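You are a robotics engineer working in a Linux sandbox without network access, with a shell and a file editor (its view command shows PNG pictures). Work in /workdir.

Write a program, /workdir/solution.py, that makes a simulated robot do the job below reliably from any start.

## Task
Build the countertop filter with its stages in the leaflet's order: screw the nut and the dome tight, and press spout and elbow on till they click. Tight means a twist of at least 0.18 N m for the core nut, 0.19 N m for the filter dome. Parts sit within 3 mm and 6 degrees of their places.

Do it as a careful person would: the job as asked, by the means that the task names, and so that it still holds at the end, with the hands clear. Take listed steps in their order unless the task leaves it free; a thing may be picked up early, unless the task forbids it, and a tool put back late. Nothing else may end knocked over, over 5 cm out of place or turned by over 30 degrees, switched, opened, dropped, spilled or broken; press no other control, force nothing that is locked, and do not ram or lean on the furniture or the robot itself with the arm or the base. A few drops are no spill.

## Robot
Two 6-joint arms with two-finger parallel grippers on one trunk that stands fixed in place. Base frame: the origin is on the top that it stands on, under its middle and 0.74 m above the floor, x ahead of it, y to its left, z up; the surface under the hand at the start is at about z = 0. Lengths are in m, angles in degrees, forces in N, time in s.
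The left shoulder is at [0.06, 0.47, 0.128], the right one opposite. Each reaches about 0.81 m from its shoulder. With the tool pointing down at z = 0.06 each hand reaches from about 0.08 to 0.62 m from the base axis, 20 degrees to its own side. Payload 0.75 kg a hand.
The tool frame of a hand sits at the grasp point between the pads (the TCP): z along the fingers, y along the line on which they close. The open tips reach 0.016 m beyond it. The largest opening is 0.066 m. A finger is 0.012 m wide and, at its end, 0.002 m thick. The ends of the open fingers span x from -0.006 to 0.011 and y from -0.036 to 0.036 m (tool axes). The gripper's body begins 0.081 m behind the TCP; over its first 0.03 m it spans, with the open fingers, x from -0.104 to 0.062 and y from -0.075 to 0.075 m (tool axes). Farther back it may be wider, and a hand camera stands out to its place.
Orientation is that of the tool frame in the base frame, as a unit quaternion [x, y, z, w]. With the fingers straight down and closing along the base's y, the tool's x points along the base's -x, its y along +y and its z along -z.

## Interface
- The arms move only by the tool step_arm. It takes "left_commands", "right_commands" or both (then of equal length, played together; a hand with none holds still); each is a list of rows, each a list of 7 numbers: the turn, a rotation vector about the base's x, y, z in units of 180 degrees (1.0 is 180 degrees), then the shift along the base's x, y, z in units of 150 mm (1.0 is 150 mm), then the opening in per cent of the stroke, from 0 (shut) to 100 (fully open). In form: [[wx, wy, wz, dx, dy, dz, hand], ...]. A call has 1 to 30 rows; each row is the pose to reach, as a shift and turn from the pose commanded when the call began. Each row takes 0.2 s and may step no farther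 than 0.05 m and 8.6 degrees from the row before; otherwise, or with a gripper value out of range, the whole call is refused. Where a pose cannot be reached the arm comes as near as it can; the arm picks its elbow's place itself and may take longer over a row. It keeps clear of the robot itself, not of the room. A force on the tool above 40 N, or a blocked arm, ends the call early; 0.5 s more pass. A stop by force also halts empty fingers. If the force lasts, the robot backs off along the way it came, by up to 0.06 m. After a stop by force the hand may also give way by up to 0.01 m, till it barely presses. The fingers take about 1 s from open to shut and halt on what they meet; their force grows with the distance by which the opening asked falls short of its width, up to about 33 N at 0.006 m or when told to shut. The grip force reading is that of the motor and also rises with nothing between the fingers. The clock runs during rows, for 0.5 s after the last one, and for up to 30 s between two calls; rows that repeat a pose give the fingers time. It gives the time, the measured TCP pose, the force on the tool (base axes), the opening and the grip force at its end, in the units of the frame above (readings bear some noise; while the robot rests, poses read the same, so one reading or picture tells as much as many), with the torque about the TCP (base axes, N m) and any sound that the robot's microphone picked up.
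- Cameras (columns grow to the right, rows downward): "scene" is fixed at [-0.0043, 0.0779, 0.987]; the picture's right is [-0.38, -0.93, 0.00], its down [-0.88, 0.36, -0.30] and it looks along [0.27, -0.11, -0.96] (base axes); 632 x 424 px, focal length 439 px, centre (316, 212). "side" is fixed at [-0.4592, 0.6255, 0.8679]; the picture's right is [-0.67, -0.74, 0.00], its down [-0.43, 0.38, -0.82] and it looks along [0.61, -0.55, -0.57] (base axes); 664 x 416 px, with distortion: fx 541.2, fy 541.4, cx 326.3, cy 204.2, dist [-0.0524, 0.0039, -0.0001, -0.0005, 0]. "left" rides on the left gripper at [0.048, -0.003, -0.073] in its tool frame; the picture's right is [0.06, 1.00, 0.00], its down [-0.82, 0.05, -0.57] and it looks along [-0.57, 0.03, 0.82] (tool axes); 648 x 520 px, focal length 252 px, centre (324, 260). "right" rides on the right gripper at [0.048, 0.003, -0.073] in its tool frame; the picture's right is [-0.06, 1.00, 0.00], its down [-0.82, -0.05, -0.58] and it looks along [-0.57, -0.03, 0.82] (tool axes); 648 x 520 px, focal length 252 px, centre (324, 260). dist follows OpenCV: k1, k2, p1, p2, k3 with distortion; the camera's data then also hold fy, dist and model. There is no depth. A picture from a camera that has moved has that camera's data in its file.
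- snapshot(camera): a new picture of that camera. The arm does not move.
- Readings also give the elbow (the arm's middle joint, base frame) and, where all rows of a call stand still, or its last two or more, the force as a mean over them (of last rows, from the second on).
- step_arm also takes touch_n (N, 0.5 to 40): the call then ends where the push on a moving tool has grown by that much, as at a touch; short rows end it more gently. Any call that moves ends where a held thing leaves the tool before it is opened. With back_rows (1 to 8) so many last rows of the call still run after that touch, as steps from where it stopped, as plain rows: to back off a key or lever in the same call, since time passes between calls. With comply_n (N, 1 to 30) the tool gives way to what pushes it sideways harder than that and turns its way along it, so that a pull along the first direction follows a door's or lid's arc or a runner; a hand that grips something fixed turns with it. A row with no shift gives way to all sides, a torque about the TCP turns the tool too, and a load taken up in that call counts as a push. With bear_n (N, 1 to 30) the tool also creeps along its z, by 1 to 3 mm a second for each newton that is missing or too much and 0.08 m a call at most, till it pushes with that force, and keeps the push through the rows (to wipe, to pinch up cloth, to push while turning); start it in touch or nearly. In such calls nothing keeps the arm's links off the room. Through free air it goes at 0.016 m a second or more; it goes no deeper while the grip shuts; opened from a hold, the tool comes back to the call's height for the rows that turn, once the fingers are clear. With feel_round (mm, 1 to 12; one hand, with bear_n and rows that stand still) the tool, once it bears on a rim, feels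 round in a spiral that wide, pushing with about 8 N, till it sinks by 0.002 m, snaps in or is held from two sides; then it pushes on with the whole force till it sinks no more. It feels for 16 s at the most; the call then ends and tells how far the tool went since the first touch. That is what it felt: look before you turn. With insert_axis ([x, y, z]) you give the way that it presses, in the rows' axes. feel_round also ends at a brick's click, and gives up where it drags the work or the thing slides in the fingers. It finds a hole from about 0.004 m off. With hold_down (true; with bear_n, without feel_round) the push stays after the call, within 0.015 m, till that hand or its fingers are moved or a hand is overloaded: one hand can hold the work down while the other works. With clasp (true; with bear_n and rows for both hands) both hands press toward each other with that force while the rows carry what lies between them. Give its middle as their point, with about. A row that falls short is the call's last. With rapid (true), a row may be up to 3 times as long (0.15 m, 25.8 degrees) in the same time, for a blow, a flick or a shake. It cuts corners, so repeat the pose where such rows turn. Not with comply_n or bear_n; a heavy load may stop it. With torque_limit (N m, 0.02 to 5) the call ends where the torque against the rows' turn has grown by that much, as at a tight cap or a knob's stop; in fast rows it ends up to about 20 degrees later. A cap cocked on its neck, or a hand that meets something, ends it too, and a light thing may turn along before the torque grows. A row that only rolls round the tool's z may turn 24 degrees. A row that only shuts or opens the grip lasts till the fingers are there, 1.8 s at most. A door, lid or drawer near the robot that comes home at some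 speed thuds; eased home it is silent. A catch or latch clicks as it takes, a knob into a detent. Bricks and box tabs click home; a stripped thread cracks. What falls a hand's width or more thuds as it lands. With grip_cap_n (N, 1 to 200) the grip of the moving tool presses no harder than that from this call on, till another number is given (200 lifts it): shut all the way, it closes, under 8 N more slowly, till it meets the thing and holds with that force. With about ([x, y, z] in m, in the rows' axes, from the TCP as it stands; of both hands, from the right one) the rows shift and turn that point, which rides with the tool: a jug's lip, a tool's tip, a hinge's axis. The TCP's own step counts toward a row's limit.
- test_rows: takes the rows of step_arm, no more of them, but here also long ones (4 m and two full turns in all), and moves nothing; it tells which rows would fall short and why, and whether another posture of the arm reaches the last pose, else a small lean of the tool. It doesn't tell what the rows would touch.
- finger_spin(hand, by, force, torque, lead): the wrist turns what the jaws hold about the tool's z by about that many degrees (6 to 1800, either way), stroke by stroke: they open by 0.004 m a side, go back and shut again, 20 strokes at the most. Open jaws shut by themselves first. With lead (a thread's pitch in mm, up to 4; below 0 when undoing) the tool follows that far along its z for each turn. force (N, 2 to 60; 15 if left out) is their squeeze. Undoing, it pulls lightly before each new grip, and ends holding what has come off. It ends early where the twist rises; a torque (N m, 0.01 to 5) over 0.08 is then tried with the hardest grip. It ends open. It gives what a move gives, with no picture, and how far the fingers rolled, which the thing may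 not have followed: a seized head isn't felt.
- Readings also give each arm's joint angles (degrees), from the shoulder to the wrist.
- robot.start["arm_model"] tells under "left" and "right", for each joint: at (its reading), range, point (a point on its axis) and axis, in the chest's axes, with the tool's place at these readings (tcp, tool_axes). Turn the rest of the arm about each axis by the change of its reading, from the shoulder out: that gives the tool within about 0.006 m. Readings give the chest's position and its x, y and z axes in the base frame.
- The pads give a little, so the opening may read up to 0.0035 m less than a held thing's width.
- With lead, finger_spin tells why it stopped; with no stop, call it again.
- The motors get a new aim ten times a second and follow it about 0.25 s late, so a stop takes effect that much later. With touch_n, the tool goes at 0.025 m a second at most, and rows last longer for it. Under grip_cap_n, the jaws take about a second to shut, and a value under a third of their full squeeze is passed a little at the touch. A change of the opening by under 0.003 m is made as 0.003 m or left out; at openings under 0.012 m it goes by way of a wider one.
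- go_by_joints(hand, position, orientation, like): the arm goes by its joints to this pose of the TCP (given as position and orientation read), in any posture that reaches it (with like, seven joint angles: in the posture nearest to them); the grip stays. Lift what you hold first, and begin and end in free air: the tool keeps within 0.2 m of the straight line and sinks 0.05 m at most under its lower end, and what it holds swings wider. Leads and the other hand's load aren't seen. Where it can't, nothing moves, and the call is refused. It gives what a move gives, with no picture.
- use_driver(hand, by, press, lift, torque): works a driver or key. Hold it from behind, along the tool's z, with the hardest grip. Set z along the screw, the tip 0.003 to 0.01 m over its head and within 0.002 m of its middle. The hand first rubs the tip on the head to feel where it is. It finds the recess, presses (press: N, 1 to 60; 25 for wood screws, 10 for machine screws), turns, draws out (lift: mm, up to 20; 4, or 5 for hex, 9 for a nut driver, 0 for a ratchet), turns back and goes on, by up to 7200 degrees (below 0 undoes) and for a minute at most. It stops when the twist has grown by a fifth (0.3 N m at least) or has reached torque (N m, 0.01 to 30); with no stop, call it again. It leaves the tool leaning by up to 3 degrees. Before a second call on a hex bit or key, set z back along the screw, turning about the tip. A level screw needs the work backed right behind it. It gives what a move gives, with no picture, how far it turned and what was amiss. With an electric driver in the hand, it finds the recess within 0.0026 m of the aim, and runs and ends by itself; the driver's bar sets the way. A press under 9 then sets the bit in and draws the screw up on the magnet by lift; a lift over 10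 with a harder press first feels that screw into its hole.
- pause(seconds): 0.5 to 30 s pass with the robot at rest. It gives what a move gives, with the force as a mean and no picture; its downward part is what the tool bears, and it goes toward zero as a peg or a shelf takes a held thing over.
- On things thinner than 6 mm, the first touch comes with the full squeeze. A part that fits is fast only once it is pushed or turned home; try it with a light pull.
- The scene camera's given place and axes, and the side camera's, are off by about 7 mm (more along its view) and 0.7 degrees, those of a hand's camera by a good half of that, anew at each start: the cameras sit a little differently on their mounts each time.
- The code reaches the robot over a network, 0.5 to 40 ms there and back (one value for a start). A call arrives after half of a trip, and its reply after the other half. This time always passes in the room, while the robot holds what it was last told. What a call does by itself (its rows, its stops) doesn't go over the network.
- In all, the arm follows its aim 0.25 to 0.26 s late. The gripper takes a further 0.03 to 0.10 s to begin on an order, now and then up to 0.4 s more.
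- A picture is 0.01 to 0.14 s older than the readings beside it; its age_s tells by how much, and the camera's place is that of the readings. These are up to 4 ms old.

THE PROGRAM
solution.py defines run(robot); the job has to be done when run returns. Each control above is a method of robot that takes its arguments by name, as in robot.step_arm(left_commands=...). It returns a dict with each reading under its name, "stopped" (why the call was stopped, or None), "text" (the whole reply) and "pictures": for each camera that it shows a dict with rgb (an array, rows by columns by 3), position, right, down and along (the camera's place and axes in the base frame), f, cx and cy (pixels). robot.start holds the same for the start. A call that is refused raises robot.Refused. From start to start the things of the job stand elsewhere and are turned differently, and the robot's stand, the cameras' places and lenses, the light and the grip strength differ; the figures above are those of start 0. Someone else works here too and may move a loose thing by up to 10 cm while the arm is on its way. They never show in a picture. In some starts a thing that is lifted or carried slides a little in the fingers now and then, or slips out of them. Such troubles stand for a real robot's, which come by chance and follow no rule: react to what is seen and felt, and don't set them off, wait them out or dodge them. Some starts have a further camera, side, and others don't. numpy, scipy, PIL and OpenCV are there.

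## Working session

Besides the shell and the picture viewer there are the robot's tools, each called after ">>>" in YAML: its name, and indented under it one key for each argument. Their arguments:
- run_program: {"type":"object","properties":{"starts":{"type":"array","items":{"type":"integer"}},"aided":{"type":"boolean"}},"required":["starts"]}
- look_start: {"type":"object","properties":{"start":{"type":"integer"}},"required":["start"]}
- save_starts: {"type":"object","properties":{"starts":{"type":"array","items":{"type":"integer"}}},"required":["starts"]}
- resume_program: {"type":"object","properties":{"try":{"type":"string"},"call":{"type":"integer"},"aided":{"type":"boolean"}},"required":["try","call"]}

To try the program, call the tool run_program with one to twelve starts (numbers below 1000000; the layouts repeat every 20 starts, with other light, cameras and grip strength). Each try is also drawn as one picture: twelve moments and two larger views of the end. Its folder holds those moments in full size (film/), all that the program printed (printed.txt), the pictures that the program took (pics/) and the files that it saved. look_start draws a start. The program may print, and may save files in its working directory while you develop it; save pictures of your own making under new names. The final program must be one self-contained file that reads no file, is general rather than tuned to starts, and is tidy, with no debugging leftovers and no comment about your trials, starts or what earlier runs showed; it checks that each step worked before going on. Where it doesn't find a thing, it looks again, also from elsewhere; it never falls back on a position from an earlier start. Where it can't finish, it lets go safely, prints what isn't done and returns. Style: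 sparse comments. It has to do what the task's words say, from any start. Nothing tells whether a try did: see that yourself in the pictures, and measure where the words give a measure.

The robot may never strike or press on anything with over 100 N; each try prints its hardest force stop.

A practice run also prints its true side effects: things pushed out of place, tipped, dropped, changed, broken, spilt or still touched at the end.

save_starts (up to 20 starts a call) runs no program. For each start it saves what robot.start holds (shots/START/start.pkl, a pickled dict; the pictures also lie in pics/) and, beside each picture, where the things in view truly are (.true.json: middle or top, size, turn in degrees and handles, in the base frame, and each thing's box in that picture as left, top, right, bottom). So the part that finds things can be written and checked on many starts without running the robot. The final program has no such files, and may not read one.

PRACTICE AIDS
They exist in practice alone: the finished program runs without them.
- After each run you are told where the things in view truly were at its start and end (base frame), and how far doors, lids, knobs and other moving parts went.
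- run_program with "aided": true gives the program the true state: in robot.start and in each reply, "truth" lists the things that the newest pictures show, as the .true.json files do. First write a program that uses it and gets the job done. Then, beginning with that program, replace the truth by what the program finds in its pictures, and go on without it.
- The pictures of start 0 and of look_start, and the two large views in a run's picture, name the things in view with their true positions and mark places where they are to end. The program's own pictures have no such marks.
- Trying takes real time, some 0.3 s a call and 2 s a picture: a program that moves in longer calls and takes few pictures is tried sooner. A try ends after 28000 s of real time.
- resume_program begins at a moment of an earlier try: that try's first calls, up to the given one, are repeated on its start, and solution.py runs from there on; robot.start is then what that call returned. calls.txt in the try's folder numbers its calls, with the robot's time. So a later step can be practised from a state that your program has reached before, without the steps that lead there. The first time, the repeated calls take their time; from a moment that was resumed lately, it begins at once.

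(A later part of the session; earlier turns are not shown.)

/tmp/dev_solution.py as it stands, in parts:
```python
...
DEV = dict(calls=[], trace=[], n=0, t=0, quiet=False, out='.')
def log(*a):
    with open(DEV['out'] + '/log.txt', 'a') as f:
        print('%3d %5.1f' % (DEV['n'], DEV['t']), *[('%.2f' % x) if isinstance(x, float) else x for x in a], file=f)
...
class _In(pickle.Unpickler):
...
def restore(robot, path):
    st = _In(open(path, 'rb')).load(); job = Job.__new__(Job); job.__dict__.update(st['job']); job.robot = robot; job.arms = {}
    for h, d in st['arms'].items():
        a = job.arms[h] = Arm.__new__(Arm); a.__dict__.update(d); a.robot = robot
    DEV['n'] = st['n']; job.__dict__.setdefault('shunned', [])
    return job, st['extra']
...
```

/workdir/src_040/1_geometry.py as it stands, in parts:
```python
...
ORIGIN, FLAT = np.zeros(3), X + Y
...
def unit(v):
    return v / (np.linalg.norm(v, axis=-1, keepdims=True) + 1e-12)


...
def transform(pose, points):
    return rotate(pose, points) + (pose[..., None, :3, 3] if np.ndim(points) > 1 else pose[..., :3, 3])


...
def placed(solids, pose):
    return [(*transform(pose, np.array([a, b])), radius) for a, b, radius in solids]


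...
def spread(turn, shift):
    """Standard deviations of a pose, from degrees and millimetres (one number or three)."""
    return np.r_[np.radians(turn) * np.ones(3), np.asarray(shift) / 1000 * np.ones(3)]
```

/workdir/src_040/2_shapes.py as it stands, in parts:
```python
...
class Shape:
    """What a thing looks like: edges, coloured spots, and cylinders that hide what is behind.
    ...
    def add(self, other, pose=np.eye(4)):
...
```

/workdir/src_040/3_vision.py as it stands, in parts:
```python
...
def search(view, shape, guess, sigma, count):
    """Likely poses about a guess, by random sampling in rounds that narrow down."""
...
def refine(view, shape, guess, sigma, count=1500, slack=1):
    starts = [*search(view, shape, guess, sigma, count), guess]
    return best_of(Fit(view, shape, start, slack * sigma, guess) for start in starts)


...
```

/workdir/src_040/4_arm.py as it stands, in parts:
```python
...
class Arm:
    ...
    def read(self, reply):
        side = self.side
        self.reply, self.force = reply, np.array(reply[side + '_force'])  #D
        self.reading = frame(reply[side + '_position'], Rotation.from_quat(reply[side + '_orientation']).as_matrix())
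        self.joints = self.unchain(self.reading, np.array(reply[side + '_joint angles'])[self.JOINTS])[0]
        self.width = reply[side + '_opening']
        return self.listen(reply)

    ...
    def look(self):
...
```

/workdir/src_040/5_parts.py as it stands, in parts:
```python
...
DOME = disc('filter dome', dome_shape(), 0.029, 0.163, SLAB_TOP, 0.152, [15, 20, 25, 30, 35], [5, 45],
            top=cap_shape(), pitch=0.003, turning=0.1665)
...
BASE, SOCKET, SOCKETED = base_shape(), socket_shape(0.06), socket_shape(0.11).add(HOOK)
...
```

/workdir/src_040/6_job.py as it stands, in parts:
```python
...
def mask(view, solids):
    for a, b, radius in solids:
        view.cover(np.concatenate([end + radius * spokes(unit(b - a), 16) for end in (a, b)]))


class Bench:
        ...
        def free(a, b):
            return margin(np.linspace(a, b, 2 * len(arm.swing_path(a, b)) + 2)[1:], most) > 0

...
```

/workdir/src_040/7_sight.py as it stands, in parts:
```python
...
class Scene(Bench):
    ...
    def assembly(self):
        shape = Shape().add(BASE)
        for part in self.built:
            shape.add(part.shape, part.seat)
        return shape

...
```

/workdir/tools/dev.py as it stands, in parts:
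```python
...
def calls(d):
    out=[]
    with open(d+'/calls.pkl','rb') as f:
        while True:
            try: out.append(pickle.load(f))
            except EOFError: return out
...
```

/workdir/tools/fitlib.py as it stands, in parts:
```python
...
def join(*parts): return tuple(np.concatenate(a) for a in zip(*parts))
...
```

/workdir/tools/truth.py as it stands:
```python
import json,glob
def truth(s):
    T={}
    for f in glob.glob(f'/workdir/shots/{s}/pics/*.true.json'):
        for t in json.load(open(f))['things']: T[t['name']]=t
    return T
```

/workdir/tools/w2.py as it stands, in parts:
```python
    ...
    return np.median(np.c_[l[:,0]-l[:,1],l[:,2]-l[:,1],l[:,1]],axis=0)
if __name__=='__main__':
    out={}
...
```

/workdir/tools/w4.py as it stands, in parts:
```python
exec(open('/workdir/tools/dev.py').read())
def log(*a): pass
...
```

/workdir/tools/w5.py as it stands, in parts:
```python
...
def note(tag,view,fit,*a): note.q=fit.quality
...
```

```bash
cd /workdir && cat src/1* src/4*
```

```text
"""Builds the countertop filter: seal, five stages, plate, nut, dome, spout and inlet elbow.

Poses are 4 x 4 matrices in the base frame. Lengths are in m, angles in degrees.
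"""
import itertools

import cv2
import numpy as np
from scipy.optimize import least_squares
from scipy.spatial.transform import Rotation

X, Y, Z = np.eye(3)
ORIGIN, FLAT = np.zeros(3), X + Y


class Trouble(Exception):
    """A step did not work out."""


def unit(v):
    return v / (np.linalg.norm(v, axis=-1, keepdims=True) + 1e-12)


def frame(position=ORIGIN, axes=np.eye(3)):
    position, axes = np.asarray(position, float), np.asarray(axes, float)
    pose = np.zeros(np.broadcast_shapes(position.shape[:-1], axes.shape[:-2]) + (4, 4))
    pose[..., :3, :3], pose[..., :3, 3], pose[..., 3, 3] = axes, position, 1
    return pose


def rotation(vector):
    vector = np.asarray(vector, float)
    matrices = Rotation.from_rotvec(vector.reshape(-1, 3)).as_matrix()
    return matrices.reshape(vector.shape[:-1] + (3, 3))


def turned(axis, degrees):
    return frame(ORIGIN, rotation(np.radians(degrees)[..., None] * axis))


def inverse(pose):
    return np.linalg.inv(pose)


def rotate(pose, vectors):
    return vectors @ np.swapaxes(pose[..., :3, :3], -1, -2)


def transform(pose, points):
    return rotate(pose, points) + (pose[..., None, :3, 3] if np.ndim(points) > 1 else pose[..., :3, 3])


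def nudge(pose, change):
    """Turns a pose about its own origin by change[:3] (radians) and shifts it by change[3:]."""
    change = np.asarray(change, float)
    return frame(pose[..., :3, 3] + change[..., 3:], rotation(change[..., :3]) @ pose[..., :3, :3])


def gap(a, b):
    """The change that nudges pose a onto pose b."""
    turn = b[..., :3, :3] @ np.swapaxes(a[..., :3, :3], -1, -2)
    vector = Rotation.from_matrix(turn.reshape(-1, 3, 3)).as_rotvec().reshape(turn.shape[:-1])
    return np.concatenate([vector, b[..., :3, 3] - a[..., :3, 3]], -1)


def raised(pose, height):
    return frame(height * Z) @ pose


def heading(vector):
    return np.degrees(np.arctan2(vector[..., 1], vector[..., 0]))


def facing(tool):
    """The yaw of a hand whose fingers close on a level line."""
    return heading(tool[..., :, 1]) - 90


def angle(a, b):
    return np.degrees(np.arccos(np.clip((unit(a) * unit(b)).sum(-1), -1, 1)))


def wrap(degrees):
    return (degrees + 180) % 360 - 180


def upright(position, yaw=0.0):
    return frame(position) @ turned(Z, yaw)


def pointing(position, yaw, lean):
    """A tool pose with the fingers down, leant so that they point along yaw with the camera low."""
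    return upright(position, yaw) @ turned(Y, 180.0 - np.asarray(lean))


def placed(solids, pose):
    return [(*transform(pose, np.array([a, b])), radius) for a, b, radius in solids]


def distance(points, solids):
    """The least distance of each set of points from these cylinders."""
    least = np.full(points.shape[:-2], np.inf)
    for a, b, radius in solids:
        axis, length = unit(b - a), np.linalg.norm(b - a)
        along = (points - a) @ axis
        aside = np.sqrt(np.maximum(((points - a) ** 2).sum(-1) - along ** 2, 0)) - radius
        beyond = np.abs(along - length / 2) - length / 2
        apart = np.hypot(np.maximum(aside, 0), np.maximum(beyond, 0)) + np.minimum(np.maximum(aside, beyond), 0)
        least = np.minimum(least, apart.min(-1))
    return least


def spread(turn, shift):
    """Standard deviations of a pose, from degrees and millimetres (one number or three)."""
    return np.r_[np.radians(turn) * np.ones(3), np.asarray(shift) / 1000 * np.ones(3)]


FULL_OPENING = 0.066
CAMERA = np.array([0.0478, 0, -0.0727])

# A wall may stand this close beside the right arm, whose elbow swings back towards it.
WALL = -0.56

# Corners of a finger as its camera sees them: both sides of the tip, the inner and the outer root.
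FINGER = np.array([[0.0087, 0.0004, 0.017], [-0.0011, 0.0, 0.0157],
                   [-0.0229, 0.006, -0.0438], [0.0162, 0.0186, -0.0219]])


def finger_corners(opening):
    return [(FINGER + opening / 2 * Y) * [1, side, 1] for side in (1, -1)]


def fingers_shape(opening):
    shape = Shape()
    for a, b, c, d in finger_corners(opening):
        for start, end, count, low, high in ((a, b, 6, 0.2, 0.8), (b, c, 20, 0.05, 0.95), (d, a, 16, 0.25, 0.95)):
            shape.edge(start + np.linspace(low, high, count)[:, None] * (end - start), unit(end - start))
    return shape


def block(low, high, step=0.012):
    axes = [np.linspace(a, b, int((b - a) / step) + 2) for a, b in zip(low, high)]
    points = np.stack(np.meshgrid(*axes), -1).reshape(-1, 3)
    return points[((points == low) | (points == high)).any(1)]


HAND_BODY = np.concatenate([
    block((-0.025, -0.075, -0.095), (0.025, 0.075, -0.07)),
    block((-0.035, -0.04, -0.24), (0.035, 0.04, -0.095), 0.02),
    block((-0.11, -0.027, -0.145), (-0.035, 0.027, -0.096)),
    block((0.04, -0.02, -0.105), (0.068, 0.02, -0.066))])


def hand_points(opening):
    """Points on the hand's surface in the tool frame, for keeping clear of things."""
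    tip = np.array([[-0.003, 0, 0.016], [0.008, 0, 0.016], [-0.003, 0.002, 0.016], [0.008, 0.002, 0.016]])
    root = np.array([[-0.025, 0.004, -0.045], [0.025, 0.004, -0.045], [-0.022, 0.022, -0.045], [0.022, 0.022, -0.045]])
    finger = np.concatenate([*np.linspace(tip, root, 7), root - 0.015 * Z]) + opening / 2 * Y
    finger = np.r_[finger, (finger[::2] + finger[1::2])[6:] / 2]
    return np.r_[HAND_BODY, finger, finger * [1, -1, 1]]


class Arm:
    """One arm. Its poses are true ones: the readings, corrected by what its camera has shown."""

    JOINTS = [0, 1, 3, 4, 5, 6]
    SLACK = np.array([0.3, 0.65, 0.3, 0.1, 0.05, 0.15])
    STIFFNESS = np.array([4, 4, 4.5, 1.7, 1.7, 1.0])
    SAG = np.array([0, 7.5, 5, 0, 0, 0])

    def __init__(self, robot, side):
        self.robot, self.side = robot, side
        start = robot.start
        model, chest = start['arm_model'][side], np.array(start['chest position'])
        self.at, self.limits, self.points, axes = (
            np.array(model[key])[self.JOINTS] for key in ('at', 'range', 'point', 'axis'))
        self.points, self.axes = self.points + chest, unit(axes)
        self.shoulder = self.points[1]
        self.home = frame(model['tcp'] + chest, Rotation.from_matrix(np.transpose(model['tool_axes'])).as_matrix())
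        self.zero, self.offset, self.origin = np.zeros(6), np.zeros(3), np.zeros(3)
        self.calibrated, self.cast = False, ORIGIN
        self.lead, self.strain, self.push, self.clicked = np.zeros(6), np.zeros(6), 0.0, False
        self.opening, self.axis, self.touch = FULL_OPENING, -Z, None
        self.read(start)
        hand = np.sign(self.shoulder[1])
        self.given_mount = upright(CAMERA - 0.0029 * hand * Y, 176.6 * hand) @ turned(Y, 35.1) @ turned(Z, -90)
        self.mount = self.given_mount

    def chain(self, joints):
        """The tool's pose as it would be read, and a point and the direction of each joint's axis."""
        turns = rotation(self.axes * np.radians(joints - self.at)[..., None])
        links = frame(self.points - (turns @ self.points[..., None])[..., 0], turns)
        frames = np.stack(list(itertools.accumulate(np.moveaxis(links, -3, 0), np.matmul)), -3)
        points = transform(frames, self.points[:, None])[..., 0, :]
        return frames[..., -1, :, :] @ self.home, points, rotate(frames, self.axes[:, None])[..., 0, :]

    def unchain(self, pose, joints):
        joints = joints + np.zeros(pose.shape[:-2] + (6,))
        for _ in range(20):
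            reached, points, axes = self.chain(joints)
            error = gap(reached, pose)
            if np.abs(error).max() < 1e-5:
                break
            slopes = np.concatenate([axes, np.cross(axes, reached[..., None, :3, 3] - points)], -1)
            step = np.linalg.solve(slopes @ np.swapaxes(slopes, -1, -2) + 1e-6 * np.eye(6), slopes @ error[..., None])
            step = np.degrees(step[..., 0])
            joints = joints + step / np.maximum(1, np.abs(step).max(-1, keepdims=True) / 25)
        return joints, np.abs(error).max(-1) < 1e-4

    def tool_at(self, joints):
        return frame(self.origin) @ self.chain(joints + self.zero)[0] @ frame(self.offset)

    @property
    def tool(self):
        return self.tool_at(self.joints)

    def solve(self, tool, seed=None):
        """Joint angles for tool poses, and the degrees left to the nearest limit (below 0: out of reach)."""
        if seed is None:
            swing = heading(tool[..., :3, 3] - 0.2 * tool[..., :3, 2] - self.shoulder)
            swing = swing - heading(self.points[4] - self.shoulder)
            roll = heading(tool[..., :3, 1]) - heading(self.home[:3, 1]) - swing
            seed = np.zeros(swing.shape + (6,)) + [0, 10, 80, 0, 70, 0]
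            for joint, turn in ((0, swing), (5, roll)):
                seed[..., joint] = wrap(self.at[joint] + turn * np.sign(self.axes[joint, 2]))
        joints, found = self.unchain(frame(-self.origin) @ tool @ frame(-self.offset), seed + self.zero)
        joints = wrap(joints - self.zero)
        room = np.minimum(joints - self.limits[:, 0], self.limits[:, 1] - joints).min(-1)
        return joints, np.where(found, np.min([room, 400 * self.elbow_room(joints), joints[..., 4] - 8], axis=0), -90)

    def forearm(self, joints):
        """Points from the elbow to the wrist."""
        points = self.chain(joints)[1]
        return np.linspace(points[..., 2, :], points[..., 4, :], 12, axis=-2)

    def elbow_room(self, joints):
        """How far the arm keeps from the wall and the trunk."""
        forearm = self.forearm(joints)
        return np.minimum(forearm[..., 0, 1] - WALL, np.linalg.norm(forearm[..., :2], axis=-1).min(-1)) - 0.055

    def read(self, reply):
        side = self.side
        self.reply, self.force = reply, np.array(reply[side + '_force'])  #D
        self.reading = frame(reply[side + '_position'], Rotation.from_quat(reply[side + '_orientation']).as_matrix())
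        self.joints = self.unchain(self.reading, np.array(reply[side + '_joint angles'])[self.JOINTS])[0]
        self.width = reply[side + '_opening']
        return self.listen(reply)

    def listen(self, reply):
        heard = [line for line in reply['text'].splitlines() if line.startswith('heard')]
        self.clicked |= any('snap' in line or 'click' in line for line in heard)
        return reply

    def ask(self, control, **arguments):
        try:
            return self.read(control(**arguments))
        except self.robot.Refused as refusal:
            raise Trouble(f'a move was refused: {refusal}')

    def call(self, rows, **options):
        commands = np.c_[rows[:, :3] / np.pi, rows[:, 3:] / 0.15, np.full(len(rows), 100 * self.opening / FULL_OPENING)]
        reply = self.ask(self.robot.step_arm, **{self.side + '_commands': commands.tolist()}, **options)
        self.axis = rotation(rows[-1, :3]) @ self.axis
        if 'now the measured one' in reply['text']:
            self.axis, self.lead = self.reading[:3, 2], self.SAG * self.give(self.joints)
            self.strain, self.push = np.zeros(6), 0.0
        return reply

    def give(self, joints):
        """Degrees that the joints give for each newton with which the tool pushes down."""
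        pose, points, axes = self.chain(joints)
        return -np.cross(axes, pose[..., None, :3, 3] - points)[..., 2] / self.STIFFNESS

    def aim(self, joints):
        """The pose that has to be commanded for these joint angles, as the arm sags under its weight."""
        return self.chain(joints - self.SAG * self.give(joints))[0]

    def follow(self, path, push=None, rest=1, **options):
        """Moves through these joint angles, leading each joint by its friction. Returns why it stopped, if so.

        With push, the joints are also led by what they give under that force, and how far they
        are held back tells the force with which the tool then pushes down.
        """
        for part in np.array_split(path, 1 + (len(path) - 1) // 29):
            before, held, lead, commands = self.joints, self.joints, self.lead, []
            for joints, share in zip(part, np.linspace(0, 1, len(part) + 1)[1:]):
                way = np.sign(joints - held) * (np.abs(joints - held) > np.where((joints - held) * lead > 0, 0.02, 0.1))
                lead = np.where(way != 0, way * np.maximum(way * lead, self.SLACK), lead)
                held = np.where(way != 0, joints, held)
                commands.append(held + lead + (1 - share) * self.strain + share * (push or 0) * self.give(held))
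            origin = self.aim(before + self.lead + self.strain)
            reply = self.call(gap(origin, self.aim(np.array(commands + commands[-1:] * rest))), **options)
            if stopped := reply['stopped'] or next((key for key in reply if 'out of reach' in key), None):
                self.strain, self.push = np.zeros(6), 0.0
                return stopped
            self.lead, give = np.clip(lead, -self.SLACK, self.SLACK), self.give(self.joints)
            self.strain = commands[-1] - self.lead - self.joints
            self.push = (self.strain * self.STIFFNESS) @ give / ((give * self.STIFFNESS) @ give)
            self.felt = self.push  #D
            if push is None or self.push < 2.5:
                stuck = np.abs(self.joints - before) < 0.08
                self.lead = self.lead + stuck * np.clip(self.strain, -self.SLACK, self.SLACK)
                self.strain, self.push = np.zeros(6), 0.0
        return None

    def straight(self, tool, step=0.02, **options):
        change = gap(self.tool, tool)
        count = 2 + int(max(np.linalg.norm(change[3:]) / step, np.linalg.norm(change[:3]) / 0.08,
                            abs(self.push - (options.get('push') or 0)) / 4))
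        path, room = self.solve(nudge(self.tool, np.linspace(0, change, count + 1)[1:]), self.joints)
        if room.min() < -3:
            raise Trouble(f'the {self.side} arm cannot reach that far')
        return self.follow(path, **options)

    def swing_path(self, start, goal):
        probes = self.tool_at(np.linspace(start, goal, 9))
        change = np.linalg.norm(gap(probes[:-1], probes[1:]).reshape(-1, 2, 3), axis=2).max(0) * 8
        return np.linspace(start, goal, 2 + int(max(change[0] / 0.115, change[1] / 0.032)))[1:]

    def settle(self, tool, aside=0.0008, height=0.003, turn=0.6):
        """Corrects what is out of tolerance and leaves the rest, as each reversal of a joint stirs up new errors."""
        for _ in range(6):
            error = gap(self.tool, tool)
            wrong = [np.degrees(np.linalg.norm(error[:3])) > turn, np.linalg.norm(error[3:5]) > aside,
                     abs(error[5]) > height]
            if not any(wrong):
                break
            self.move(nudge(self.tool, error * np.repeat(wrong, (3, 2, 1))), 0.012, rest=0)
        log('   settle', _, 1000 * gap(self.tool, tool)[3:], np.degrees(gap(self.tool, tool)[:3]))  #D

    def move(self, tool, step=0.02, **options):
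        if stopped := self.straight(tool, step, **options):
            raise Trouble(f'the {self.side} arm was stopped: {stopped}')

    def lower(self, tool, most, step=0.008, near=0.003):
        """Lowers the tool straight down to a pose, or till it is held up near it, and returns the height left.

        Where it is held up sooner, it pushes harder step by step, with up to so many newtons.
        It also stops at a click, and where the fingers slip.
        """
        before, stride, stalls, clicked, width = np.inf, 0, 0, self.clicked, self.width
        for _ in range(60):
            left = self.tool[2, 3] - tool[2, 3]
            stalls = stalls + 1 if before - left < 0.4 * stride else 0
            log('   lower', 1000 * left, 'push %.1f' % getattr(self, 'felt', 0), 1000 * gap(self.tool, tool)[3:5], np.degrees(gap(self.tool, tool)[:3]), self.force, 1000 * self.width)  #D
            if not stalls:
                self.touch = self.tool
            stuck = stalls and (left < near or self.push > most - 1.5)
            if left < 0.0008 or stuck or self.clicked > clicked or self.width < width - 0.001:
                break
            give, push = self.give(self.joints), self.push
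            spare = max(min(most + 4, 34) - push, 2) if push else 34
            stride = min(step, left, spare * np.radians((give * self.STIFFNESS) @ give) / 2)
            if stalls > (push == 0):
                stride, push = min(left, 0.0015), push + 4
            before = left
            if self.straight(raised(tool, left - stride), max(stride / 2.5, 0.002), push=min(push, most), rest=0):
                return self.tool[2, 3] - tool[2, 3]
        return left

    def ease(self):
        """Takes the push off what the tool bears on."""
        self.move(self.tool, push=0, rest=0)

    def relax(self):
        """Takes the lead off the joints, so that they don't creep on while the hand rolls."""
        change = gap(self.aim(self.joints + self.lead + self.strain), self.aim(self.joints))
        self.lead, self.strain, self.push = np.zeros(6), np.zeros(6), 0.0
        self.call(np.outer([0.5, 1], change))

    def grip(self, opening, force=200):
        self.opening = opening
        self.call(np.zeros((1, 6)), grip_cap_n=force)

    @property
    def spin(self):
        """The last joint's angle, counted clockwise as seen from behind the hand."""
        return self.joints[5] * np.sign(self.axes[5] @ self.home[:3, 2])

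    def roll(self, to, step=23, **options):
        """Turns the last joint alone to this spin. Returns why it stopped, if so."""
        by = to - self.spin
        turns = np.radians(np.linspace(0, by, 2 + int(abs(by) / step))[1:])
        return self.call(np.outer(turns, np.r_[self.axis, ORIGIN]), **options)['stopped']

    def look(self):
        view = View(self.listen(self.robot.snapshot(camera=self.side))['pictures'][self.side], self.cast)
        self.joints = self.unchain(view.place @ inverse(self.given_mount), self.joints)[0]
        view.joints, view.place = self.joints, self.mount
        view.bare = view.free.copy()
        for corners in finger_corners(self.width):
            side = np.sign(corners[3, 1]) * Y
            view.cover(np.r_[corners, corners[2:] + 0.03 * side - 0.02 * Z, corners[2:] - 0.03 * Z])
        view.place = self.tool @ self.mount
        return view

    def find_mount(self):
        """Measures where the camera sits on the hand, from the open fingers."""
        view = self.look()
        view.place, view.free = np.eye(4), view.bare
        guess, shape = inverse(self.given_mount), fingers_shape(self.width)
        fit = refine(view, shape, guess, spread(0.3, (3, 4, 7)), 6000)
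        note('mount', view, fit, 1000 * gap(self.given_mount, inverse(fit.pose))[3:])  #D
        if fit.quality > 0.8:
            self.mount = inverse(fit.pose)
        return fit.quality > 0.8

    def calibrate(self, sightings, place):
        """Finds the joints' zero errors from sightings of the filter base at this place; returns the base's pose."""
        joints = np.array([view.joints for view, _ in sightings])
        seen = np.array([inverse(view.place) @ fit.pose for view, fit in sightings])
        weights = np.array([np.linalg.inv(np.linalg.cholesky(
            4 * np.linalg.inv(fit.information) + np.diag(spread(0.12, 0.4) ** 2))) for _, fit in sightings])
        prior = np.array([0.5, 0.8, 0.8, 2, 2, 2.5, 0.0015, 0.0015, 0.0015, 0.02, 0.02])

        def misfit(x):
            self.zero, self.offset, self.origin = np.split(np.r_[x[:-1] * prior, 0], (6, 9))
            errors = gap(self.tool_at(joints) @ self.mount @ seen, upright(place, x[-1]))
            return np.r_[(weights @ errors[..., None]).ravel(), x[:-1]]

        x = least_squares(misfit, np.r_[0 * prior, heading(sightings[0][1].pose[:, 0])], loss='soft_l1').x
        misfits = np.linalg.norm(misfit(x)[:-len(prior)].reshape(-1, 6), axis=1)
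        log('calibrated', self.side, self.zero, 1000 * self.offset, 1000 * self.origin, x[-1], 'misfit', misfits)  #D
        return upright(place, x[-1]), misfits
```

```bash
cd /workdir && cat tools/w7.py | head -40; cat tools/build.py; ls runs | awk -F_ '{print $1}' | sort | uniq -c | tail -14; ls runs/*/ck_*filter_dome_above.pkl | awk -F/ '{print $2}' | awk -F_ '{print $1}' | sort | uniq -c
```

```text
import glob,re,collections,numpy as np
R=collections.defaultdict(list)
for f in glob.glob('/workdir/runs/03[4-8]_*/log.txt')+glob.glob('/workdir/runs/04*/log.txt'):
    cur='?'
    for l in open(f):
        m=re.search(r'===== (core seal|\w+ stage|pressure plate|core nut|filter dome|spout|inlet elbow)',l)
        if m: cur=m[1]
        m=re.match(r' *(\d+) +[\d.]+ (spot [a-z ]+?|seated) q ([\d.]+) n (\d+) c ([\d.]+)',l)
        if m and float(m[3])>0.6: R[m[2] if m[2]!='seated' else 'seated '+cur].append((float(m[5]),f.split('/')[-2][-7:]+':'+m[1]))
for k,v in sorted(R.items()):
    v.sort(); print(k,len(v),'med',v[len(v)//2][0],[(a,b) for a,b in v[:5]])
import sys,glob,re
final='final' in sys.argv; extra=[a for a in sys.argv[1:] if a.endswith('.py')]
files=sorted(glob.glob('/workdir/src/[1-9]_*.py'))
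txt=''.join(open(f).read() for f in files)
if final:
    txt=''.join(l for l in txt.splitlines(True) if not l.rstrip().endswith('#D'))
else:
    txt+=open('/workdir/src/0_dev.txt').read()+''.join('\n\n'+open(f).read() for f in extra)
    txt+='''
_run = run
def run(robot):
    t0 = time.process_time()
    try: _run(Recorder(robot))
    finally:
        pickle.dump(DEV['trace'], open('trace.pkl', 'wb')); log('cpu', time.process_time() - t0)
'''
open('/workdir/solution.py','w').write(txt); compile(txt,'solution.py','exec'); print(len(txt.splitlines()),'lines')
      1 027
      6 028
      6 029
      7 030
     12 031
      1 032
     12 033
     12 034
      8 035
      1 036
     12 037
      4 038
     12 039
     12 045
      2 029
      5 030
     13 031
     12 033
     12 034
      8 035
     12 037
      4 038
     15 045
```

```bash
cd /workdir && cat > tools/x1.py <<'EOF'
import glob, re, numpy as np
for d in sorted(glob.glob('/workdir/runs/03[3-9]_*') + glob.glob('/workdir/runs/045_*')):
    try: L = open(d + '/log.txt').read().split('\n')
    except OSError: continue
    on, out = False, []
    for l in L:
        l = re.sub(r'\s+', ' ', l).replace('[ ', '[')
        if '===== filter dome' in l and 'above' not in l and 'snug' not in l: on = True
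        if on and ' base q' in l:
            m = re.search(r'q (\S+) n (\d+).*moved \[(\S+) (\S+)', l); out.append('%s/%s(%.1f,%.1f)' % (m[1], m[2], float(m[3]), float(m[4])))
        if on and 'base hidden' in l: out.append('hid')
        if on and 'missed' in l: out.append('M')
        if on and 'above' in l: out.append('|')
        if on and 'seated' in l: break
    print(d[14:], ' '.join(out[:-1])[:190])
EOF
python3 tools/x1.py
```

```text
033_start1 0.90/67(0.5,-0.7) 0.89/56(0.2,-0.1) 0.89/57(0.8,0.5) | 0.88/57(-1.1,0.1) 1.00/45(-0.1,0.9)
033_start10 1.00/31(-0.6,0.3) 0.89/28(-0.7,-0.1) 0.97/29(0.3,0.4) 0.93/29(-0.2,-0.2) 0.93/28(0.0,-0.1) | 0.92/36(0.3,-0.0) 1.00/31(0.1,0.2)
033_start12 1.00/78(-0.7,-0.4) 0.91/67(-0.1,0.8) 0.91/67(0.1,0.1) 0.91/66(-0.1,-0.2) 0.89/66(0.1,-0.0) | 0.91/85(0.3,0.3) 1.00/86(0.3,-0.1)
033_start13 1.00/42(-0.3,-0.6) 0.92/26(-0.4,0.1) 0.92/24(0.3,0.2) | 0.91/32(-1.1,-0.9) 1.00/31(1.4,1.1)
033_start16 0.94/54(0.3,-0.3) 0.90/31(-1.1,0.6) 0.94/32(-0.0,-0.2) | 0.95/38(0.3,0.4) 1.00/31(-0.1,0.0)
033_start17 0.98/82(-0.6,-0.9) 1.00/22(-0.1,0.1) | 1.00/70(0.4,0.4) 0.95/91(0.1,0.5)
033_start19 1.00/42(0.6,-0.3) 0.93/27(0.2,-1.2) 0.96/26(-0.0,0.0) 0.96/26(0.0,0.1) | 0.94/35(-0.1,0.4) 1.00/34(-0.3,0.5) 0.97/40(0.1,0.4) 0.97/35(0.1,-0.4)
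033_start2 1.00/58(-1.3,0.6) 1.00/48(-0.4,-0.1) | 0.98/51(0.1,0.2) 1.00/71(0.7,-0.3)
033_start3 1.00/58(0.9,-0.5) 0.96/55(0.0,-0.0) 0.94/52(0.1,-0.0) | 0.91/57(-0.3,0.1) 0.99/68(0.0,0.4)
033_start6 1.00/22(-0.8,0.6) 0.96/27(-0.5,0.4) 0.93/28(0.1,0.3) 0.93/27(-0.0,-0.1) 0.93/27(0.0,-0.1) | 0.97/33(-0.3,-0.4) 1.00/33(0.9,-0.1)
033_start7 1.00/63(0.5,-0.6) 0.88/58(1.0,1.3) | 0.95/57(-0.1,0.7) 1.00/40(-0.6,-0.8)
033_start8 0.96/79(-0.0,-0.8) 0.95/59(-0.1,0.4) | 1.00/79(-0.2,-0.0) 0.96/90(-0.1,0.6)
034_start21 0.86/59(0.7,0.3) 0.79/216(0.3,-0.7) 0.79/206(0.0,0.4) 0.78/207(-0.3,-0.2) 0.81/207(0.4,-0.3) | 0.86/99(-0.0,0.4) 1.00/43(0.1,-0.1) 1.00/36(-0.2,-0.2) 1.00/32(-0.1,0.1) 1.00/26(0.6,-0.1) 0.96
034_start22 1.00/63(-1.0,0.0) 0.82/107(0.2,0.1) 0.88/104(-0.3,-0.1) | 0.69/162(0.2,0.3) 0.97/61(0.0,0.1) 0.95/56(-0.4,-0.2)
034_start23 1.00/55(0.4,-0.9) 1.00/49(0.2,0.5) | 0.86/74(-0.5,0.1) 0.98/62(0.3,0.0) 1.00/59(-0.1,0.4)
034_start24 
034_start26 
034_start28 
034_start29 0.99/75(0.9,0.2) 0.84/124(0.0,-0.2) | 0.63/161(0.2,0.3) 1.00/36(-0.1,0.1) 1.00/34(0.1,0.0) 1.00/43(-0.0,0.3) 1.00/43(-0.1,-0.1)
034_start31 1.00/64(-0.4,0.3) 0.94/86(-0.7,-0.1) 0.93/86(-0.1,0.0) | 0.96/75(0.9,0.2) 0.99/87(-0.1,-0.1) 0.96/80(-0.2,-0.1)
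034_start32 
034_start35 0.99/81(1.6,-0.9) 0.90/218(0.6,-0.5) | 0.98/123(-0.3,0.3) 0.92/106(-0.5,0.3) 0.99/96(-0.3,0.1) 0.96/97(-0.2,-0.1) 0.99/97(0.2,-0.1) 0.99/96(-0.1,0.1) | 0.98/61(2.6,-1.3) 0.90/166(1.1,-0.7) |
034_start37 0.99/72(-0.5,-1.2) 1.00/18(-0.6,-0.5) 1.00/19(0.2,0.4) 1.00/18(0.6,0.7) 1.00/19(-0.6,-0.9) | 1.00/54(0.3,0.5) 0.98/87(0.1,0.4)
034_start39 1.00/48(1.4,0.5) 0.76/220(0.3,-0.6) 0.74/225(-0.2,-0.3) | 0.68/230(-0.0,0.3) 1.00/61(-0.8,-0.1) 1.00/48(-0.0,0.2) 0.98/45(-0.0,-0.1) 1.00/35(-0.1,0.1) 1.00/35(0.4,-0.1) | 1.00/13(1.3,0.0) 0.
035_start23 1.00/57(0.6,-1.1) 1.00/55(0.4,0.2) 0.98/54(-0.3,0.2) |
035_start24 0.72/40(0.8,0.7) 0.60/40(-1.5,0.3) 0.50/40(0.7,-0.0) |
035_start26 0.97/40(-1.0,1.0) 0.82/243(-0.4,0.5) 0.78/243(-0.2,0.1) 0.81/243(-0.0,0.1) 0.77/239(0.5,-0.1) |
035_start28 1.00/102(0.4,-0.5) 0.85/309(-0.4,0.3) |
035_start29 1.00/67(0.3,0.6) 0.82/73(0.5,0.4) 0.84/70(0.8,-0.6) 0.89/74(0.6,1.0) 0.84/85(-0.5,-0.7) | M
035_start32 1.00/75(-0.9,0.6) 0.82/192(0.3,1.1) 0.82/203(0.4,0.2) 0.87/201(1.1,1.2) |
035_start35 0.99/71(0.8,-0.8) 0.92/195(0.6,-0.2) 0.94/207(-0.5,-0.5) 0.85/264(-0.9,-0.3) 0.91/237(-0.4,0.0) | M
035_start39 1.00/48(1.4,-0.4) 0.82/245(0.6,-0.5) 0.80/241(-0.2,-0.1) 0.82/240(-0.3,-0.5) |
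036_start28 
037_start40 1.00/89(-0.3,-0.5) 0.90/192(-0.1,0.4) 0.91/192(0.6,0.1) 0.84/215(-0.2,-0.4) 0.82/224(-0.0,0.0) | M
037_start41 0.90/50(1.4,1.9) 0.75/198(1.4,-0.3) 0.73/202(1.2,0.3) 0.70/214(-0.2,-0.3) 0.71/214(-0.1,-1.2) | M M
037_start42 1.00/93(-0.7,-0.6) 0.83/281(-0.1,0.6) 0.84/285(0.3,0.3) |
037_start43 0.98/54(0.4,-0.1) 0.98/48(-0.2,-0.4) |
037_start44 0.75/40(0.2,0.8) 0.78/40(-0.5,0.1) 0.75/40(0.2,0.0) 0.80/40(0.1,-0.1) |
037_start45 1.00/56(0.0,-1.1) 0.87/152(0.1,-0.4) 0.87/167(-0.4,-0.1) 0.87/205(-0.3,-2.0) 0.89/167(1.7,-0.5) | M M
037_start46 0.42/40(-0.8,1.3) 0.57/40(-0.5,0.1) 0.57/40(0.1,-0.3) 0.60/40(-0.0,-0.0) |
037_start47 1.00/40(1.0,0.5) 0.89/140(-0.4,-1.4) | M M
037_start48 0.99/86(0.1,-0.1) 0.81/264(0.1,0.5) 0.90/207(-0.1,-0.0) 0.90/210(-0.3,-0.1) 0.81/276(-0.4,-0.2) | M
037_start49 1.00/76(0.0,-0.6) 0.81/195(0.3,0.1) |
037_start50 1.00/53(-0.4,-0.2) 0.80/176(-0.2,0.1) 0.85/182(-0.6,0.2) |
037_start51 1.00/72(-1.0,-0.1) 0.83/146(-0.6,0.2) 0.81/158(1.1,-0.1) 0.83/162(-0.2,-0.1) |
038_start56 0.91/65(1.6,-0.2) 0.74/225(-1.6,0.1) 0.78/214(0.4,0.2) 0.81/211(0.3,0.3) 0.77/212(0.6,-0.1) |
038_start60 1.00/87(-0.0,0.4) 0.76/254(-3.3,-2.8) 0.70/205(-1.4,0.6) | M
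038_start63 0.42/40(1.5,0.1) 0.23/40(-28.1,6.6) 0.45/40(1.4,0.2) 0.20/40(-27.9,7.0) 0.47/40(1.5,0.6) 0.23/40(-28.0,6.6)
038_start70 1.00/40(-0.2,-0.2) 0.69/216(-0.3,0.4) |
045_start202 1.00/81(-1.1,0.4) 0.88/201(-0.4,0.5) 0.87/205(0.1,-0.7) 0.81/297(-0.4,-2.5) 0.79/180(-0.1,0.9) | M M M M
045_start208 0.90/84(-0.4,0.8) 0.79/228(0.1,0.5) |
045_start217 0.96/76(0.2,-0.2) 0.50/40(-0.1,0.5) hid 0.50/40(-0.4,-0.2) hid |
045_start218 0.97/78(-0.0,-1.0) 0.75/218(0.2,0.5) 0.74/219(0.4,1.0) 0.74/222(1.4,0.9) 0.74/210(1.0,1.7) |
045_start227 1.00/53(0.7,0.2) 0.77/285(-1.4,-4.7) 0.81/209(1.4,-0.5) 0.63/167(2.4,-0.5) 0.83/200(0.5,0.8) | M M M M M M M | 1.00/48(0.6,0.3) 0.83/257(-1.2,-4.0) 0.74/228(0.7,-0.1) 0.73/239(1.5,0.0) 0.76/
045_start231 1.00/93(0.5,0.4) 0.78/271(-0.5,0.5) 0.76/268(0.2,-0.2) 0.80/265(0.4,-0.2) 0.78/267(0.2,-0.1) | M
045_start235 1.00/49(1.1,-0.0) 0.90/116(1.1,-0.5) 0.88/117(-0.1,0.8) 0.87/128(-0.0,-0.1) | M
045_start236 0.80/40(1.2,0.7) 0.78/63(-1.3,0.1) 0.84/67(0.2,-0.1) |
045_start240 1.00/93(-0.9,-0.6) 0.81/265(0.6,0.8) |
045_start241 
045_start244 0.78/40(1.2,0.3) 0.55/40(0.1,0.0) |
045_start53 1.00/51(-0.4,-0.1) 0.77/133(-0.1,0.0) 0.75/120(0.4,0.1) | M
```

```bash
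cd /workdir && cat > tools/x2.py <<'EOF'
import glob, re, sys, pickle, numpy as np
exec(open('/workdir/tools/dev.py').read()) if 0 else None
import subprocess
src = ''.join(open(f).read() for f in sorted(glob.glob('/workdir/src/[1-9]_*.py'))) + open('/workdir/src/0_dev.txt').read()
exec(src)
DEV['out'] = '/tmp/x2'; os.makedirs('/tmp/x2', exist_ok=True)
def calls(d):
    out = []
    with open(d + '/calls.pkl', 'rb') as f:
        while True:
            try: out.append(pickle.load(f))
            except EOFError: return out
class Fake:
    Refused = Exception
    def snapshot(s, camera):
        r = dict(s.reply); r['pictures'] = {c: dict(p, rgb=cv2.imdecode(p['rgb'], 1)) for c, p in r['pictures'].items()}
        return r
def load(ck, C):
    fake = Fake(); job, extra = restore(fake, ck); n = DEV['n']
    while C[n][0] != 'snapshot': n -= 1
    fake.reply = C[n][2]
    arm = job.arms['right']; arm.__dict__.setdefault('cast', ORIGIN)
    return job, arm, n
if __name__ == '__main__':
    for d in sorted(glob.glob('/workdir/runs/03[5-8]_*') + glob.glob('/workdir/runs/045_*')):
        cks = sorted(glob.glob(d + '/ck_*filter_dome_above.pkl'))
        if not cks: continue
        C = calls(d)
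        for ck in cks:
            job, arm, n = load(ck, C)
            before = _In(open(sorted(glob.glob(d + '/ck_*filter_dome.pkl'))[0], 'rb')).load()['job']['base']
            view = arm.look(); free = view.free.copy(); dome = arm.tool @ job.grasp
            shape, near = job.assembly(), spread((0.3, 0.3, 1.5), (3, 3, 1))
            ahead = unit(view.place[:3, 2] * FLAT); side = np.cross(Z, ahead)
            def rel(pose):
                e = transform(pose, 0.15 * Z) - transform(job.base, 0.15 * Z)
                return '%5.1f %5.1f' % (1000 * e @ ahead, 1000 * e @ side)
            out = []
            mask(view, placed(DOME.bulk, dome))
            slab = Shape().add(BASE); slab.solids = shape.solids
            f = refine(view, slab, before, near); out.append('slab %s q%.2f n%3d' % (rel(f.pose), f.quality, f.count))
            f = refine(view, shape, before, spread((0.3, 0.3, 1.5), (1, 1, 1))); out.append('tight %s q%.2f n%3d' % (rel(f.pose), f.quality, f.count))
            view.free = free.copy(); mask(view, placed([(0.14 * Z, 0.163 * Z, 0.029)], dome))
            f = refine(view, shape, before, near); out.append('glass %s q%.2f n%3d' % (rel(f.pose), f.quality, f.count))
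            DEV['n'] = n; note(d[-7:], view, f)
            print(d[14:].replace('start', ''), n, 'before', rel(before), ' | '.join(out), flush=True)
EOF
timeout 550 python3 tools/x2.py
```

```text
035_23 530 before   1.1   1.5 slab   0.2   0.3 q0.98 n 48 | tight   0.0   0.0 q0.98 n 55 | glass   0.3   0.1 q0.67 n317
035_24 564 before  -0.8  -0.9 slab  -0.2  -0.2 q0.42 n 40 | tight  -0.4  -0.1 q0.50 n 40 | glass  -0.4   0.0 q0.68 n298
035_26 693 before  -0.8  -2.2 slab  -0.4  -0.4 q0.79 n 43 | tight  -0.2  -0.2 q0.76 n234 | glass  -0.5  -0.1 q0.68 n562
035_28 507 before   0.2   0.4 slab  -0.1   0.4 q0.90 n115 | tight   0.0   0.0 q0.85 n309 | glass  -0.2   0.5 q0.74 n598
035_29 523 before  -0.9  -0.0 slab   0.1   0.0 q0.93 n 40 | tight  -0.0   0.0 q0.84 n 85 | glass  -0.7  -0.2 q0.67 n354
035_32 540 before   0.9  -2.1 slab   1.2  -0.5 q0.95 n 62 | tight   0.1  -0.0 q0.87 n201 | glass   1.1  -0.8 q0.68 n520
035_35 558 before  -0.6   2.2 slab  -0.7   0.0 q0.95 n110 | tight  -0.1   0.0 q0.91 n237 | glass  -0.9   0.2 q0.74 n578
035_39 498 before  -0.4   2.2 slab  -0.7  -0.1 q0.90 n 42 | tight  -0.1  -0.0 q0.80 n240 | glass  -0.2  -0.3 q0.71 n554
037_40 512 before   0.1  -0.4 slab  -0.5  -0.3 q0.84 n 87 | tight  -0.0   0.0 q0.83 n224 | glass  -0.2  -0.1 q0.72 n590
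037_41 444 before  -3.7   0.5 slab  -1.4  -0.2 q0.77 n 60 | tight  -3.0   0.0 q0.73 n263 | glass  -3.3  -0.3 q0.64 n562
037_42 460 before   0.9  -1.5 slab   0.2  -0.3 q0.90 n122 | tight   0.0   0.1 q0.84 n285 | glass   0.7   0.5 q0.71 n602
037_43 547 before   0.4   0.4 slab  -0.1  -0.0 q0.98 n 48 | tight   0.0   0.0 q1.00 n 48 | glass   0.1  -0.2 q0.68 n272
037_44 492 before  -0.6  -0.6 slab  -0.1   0.1 q0.50 n 40 | tight  -0.2  -0.1 q0.75 n 40 | glass  -0.9   0.1 q0.69 n308
037_45 508 before   3.8  -0.2 slab   6.3   0.4 q0.92 n 52 | tight  -0.3  -0.2 q0.87 n167 | glass   3.2  -0.7 q0.66 n567
037_46 502 before   0.0  -1.8 slab   0.0  -0.0 q0.60 n 40 | tight  -0.1  -0.0 q0.62 n 40 | glass  -0.2  -0.1 q0.64 n379
037_47 498 before   0.4   0.6 slab   5.0  -0.3 q0.89 n 45 | tight  -0.1  -0.1 q0.91 n139 | glass   0.7  -0.3 q0.66 n557
037_48 513 before   0.3   0.9 slab   0.1   0.2 q0.91 n113 | tight   0.0   0.0 q0.81 n276 | glass   0.5   0.6 q0.70 n594
037_49 438 before   0.9   0.7 slab   0.8   0.1 q0.98 n 53 | tight   0.1   0.0 q0.81 n196 | glass   0.5  -0.1 q0.70 n519
037_50 462 before   0.5  -0.1 slab   0.3   0.2 q0.80 n 40 | tight  -0.1   0.0 q0.86 n182 | glass  -0.1   0.3 q0.67 n502
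037_51 461 before   1.3  -1.8 slab   0.9  -0.2 q0.98 n 63 | tight   0.2  -0.2 q0.87 n163 | glass   1.0  -0.2 q0.68 n459
038_56 492 before   0.2  -0.0 slab   0.2  -0.4 q0.88 n 40 | tight   0.0  -0.0 q0.77 n213 | glass   0.1   0.2 q0.66 n561
038_60 485 before   5.8  -0.2 slab   5.1   0.1 q0.88 n 85 | tight   4.3   0.4 q0.87 n131 | glass   5.0   0.2 q0.67 n595
038_63 592 before  -0.1   1.8 slab  -0.0   0.0 q0.57 n 40 | tight   0.6  -0.0 q0.57 n 40 | glass  -0.8  -0.3 q0.68 n144
038_70 484 before  -0.5  -0.9 slab   0.9  -0.9 q0.70 n 40 | tight  -0.1  -0.0 q0.69 n216 | glass  -0.0  -0.1 q0.63 n540
045_202 493 before   2.0  -1.9 slab   2.5  -0.4 q0.91 n 94 | tight  -0.2   0.0 q0.82 n182 | glass   2.6  -0.1 q0.72 n579
045_208 554 before  -1.0  -0.8 slab  -0.3  -0.6 q0.88 n112 | tight   0.1  -0.0 q0.78 n228 | glass  -0.6  -0.3 q0.66 n582
045_217 558 before   0.3  -0.1 slab   0.1   0.0 q0.47 n 40 | tight   0.2  -0.0 q0.47 n 40 | glass   0.3  -0.2 q0.68 n200
045_218 513 before  -0.3   1.1 slab  -0.8   0.5 q0.85 n 53 | tight  -0.1   0.0 q0.75 n209 | glass  -0.1   0.6 q0.67 n519
045_227 520 before   5.3  -0.5 slab   9.2  -0.5 q0.87 n 53 | tight   2.8  -0.8 q0.84 n159 | glass   6.0  -1.1 q0.65 n574
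045_227 614 before   5.5  -0.3 slab   9.9  -0.1 q0.92 n 50 | tight   6.0  -1.0 q0.89 n104 | glass   5.7  -0.9 q0.64 n571
045_227 704 before   4.6   0.5 slab   8.4  -0.1 q0.82 n 51 | tight   4.6  -0.3 q0.75 n232 | glass   5.6  -0.5 q0.68 n566
045_227 819 before   5.1  -0.2 slab   7.4  -1.1 q0.82 n 51 | tight   2.7  -0.8 q0.89 n147 | glass   5.4  -1.0 q0.66 n581
045_227 939 before  -0.3   0.2 slab   2.0  -0.3 q0.82 n 56 | tight  -0.1  -0.1 q0.79 n196 | glass  -0.0  -0.6 q0.67 n571
045_231 530 before  -0.8  -0.1 slab  -0.1  -0.0 q0.95 n 75 | tight  -0.0  -0.0 q0.78 n263 | glass  -0.7   0.2 q0.73 n499
045_235 525 before  -0.5   2.4 slab  -0.1   0.2 q0.98 n 83 | tight  -0.3   0.3 q0.83 n132 | glass  -0.2   0.5 q0.61 n502
045_236 502 before   0.3   0.5 slab   0.5   1.3 q0.57 n 40 | tight   0.0   0.1 q0.83 n 66 | glass   0.1   1.1 q0.65 n356
045_240 534 before  -0.4  -0.4 slab  -0.1  -0.0 q0.84 n104 | tight  -0.9   0.1 q0.81 n272 | glass  -0.3   0.3 q0.70 n599
045_244 564 before  -0.9   0.7 slab  -0.2  -0.2 q0.42 n 40 | tight  -0.7  -0.5 q0.55 n 40 | glass  -0.7   0.5 q0.62 n299
045_53 496 before   1.3  -0.9 slab   6.4  -1.8 q0.70 n 40 | tight   0.3  -0.3 q0.79 n118 | glass   0.8  -0.4 q0.63 n476
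```

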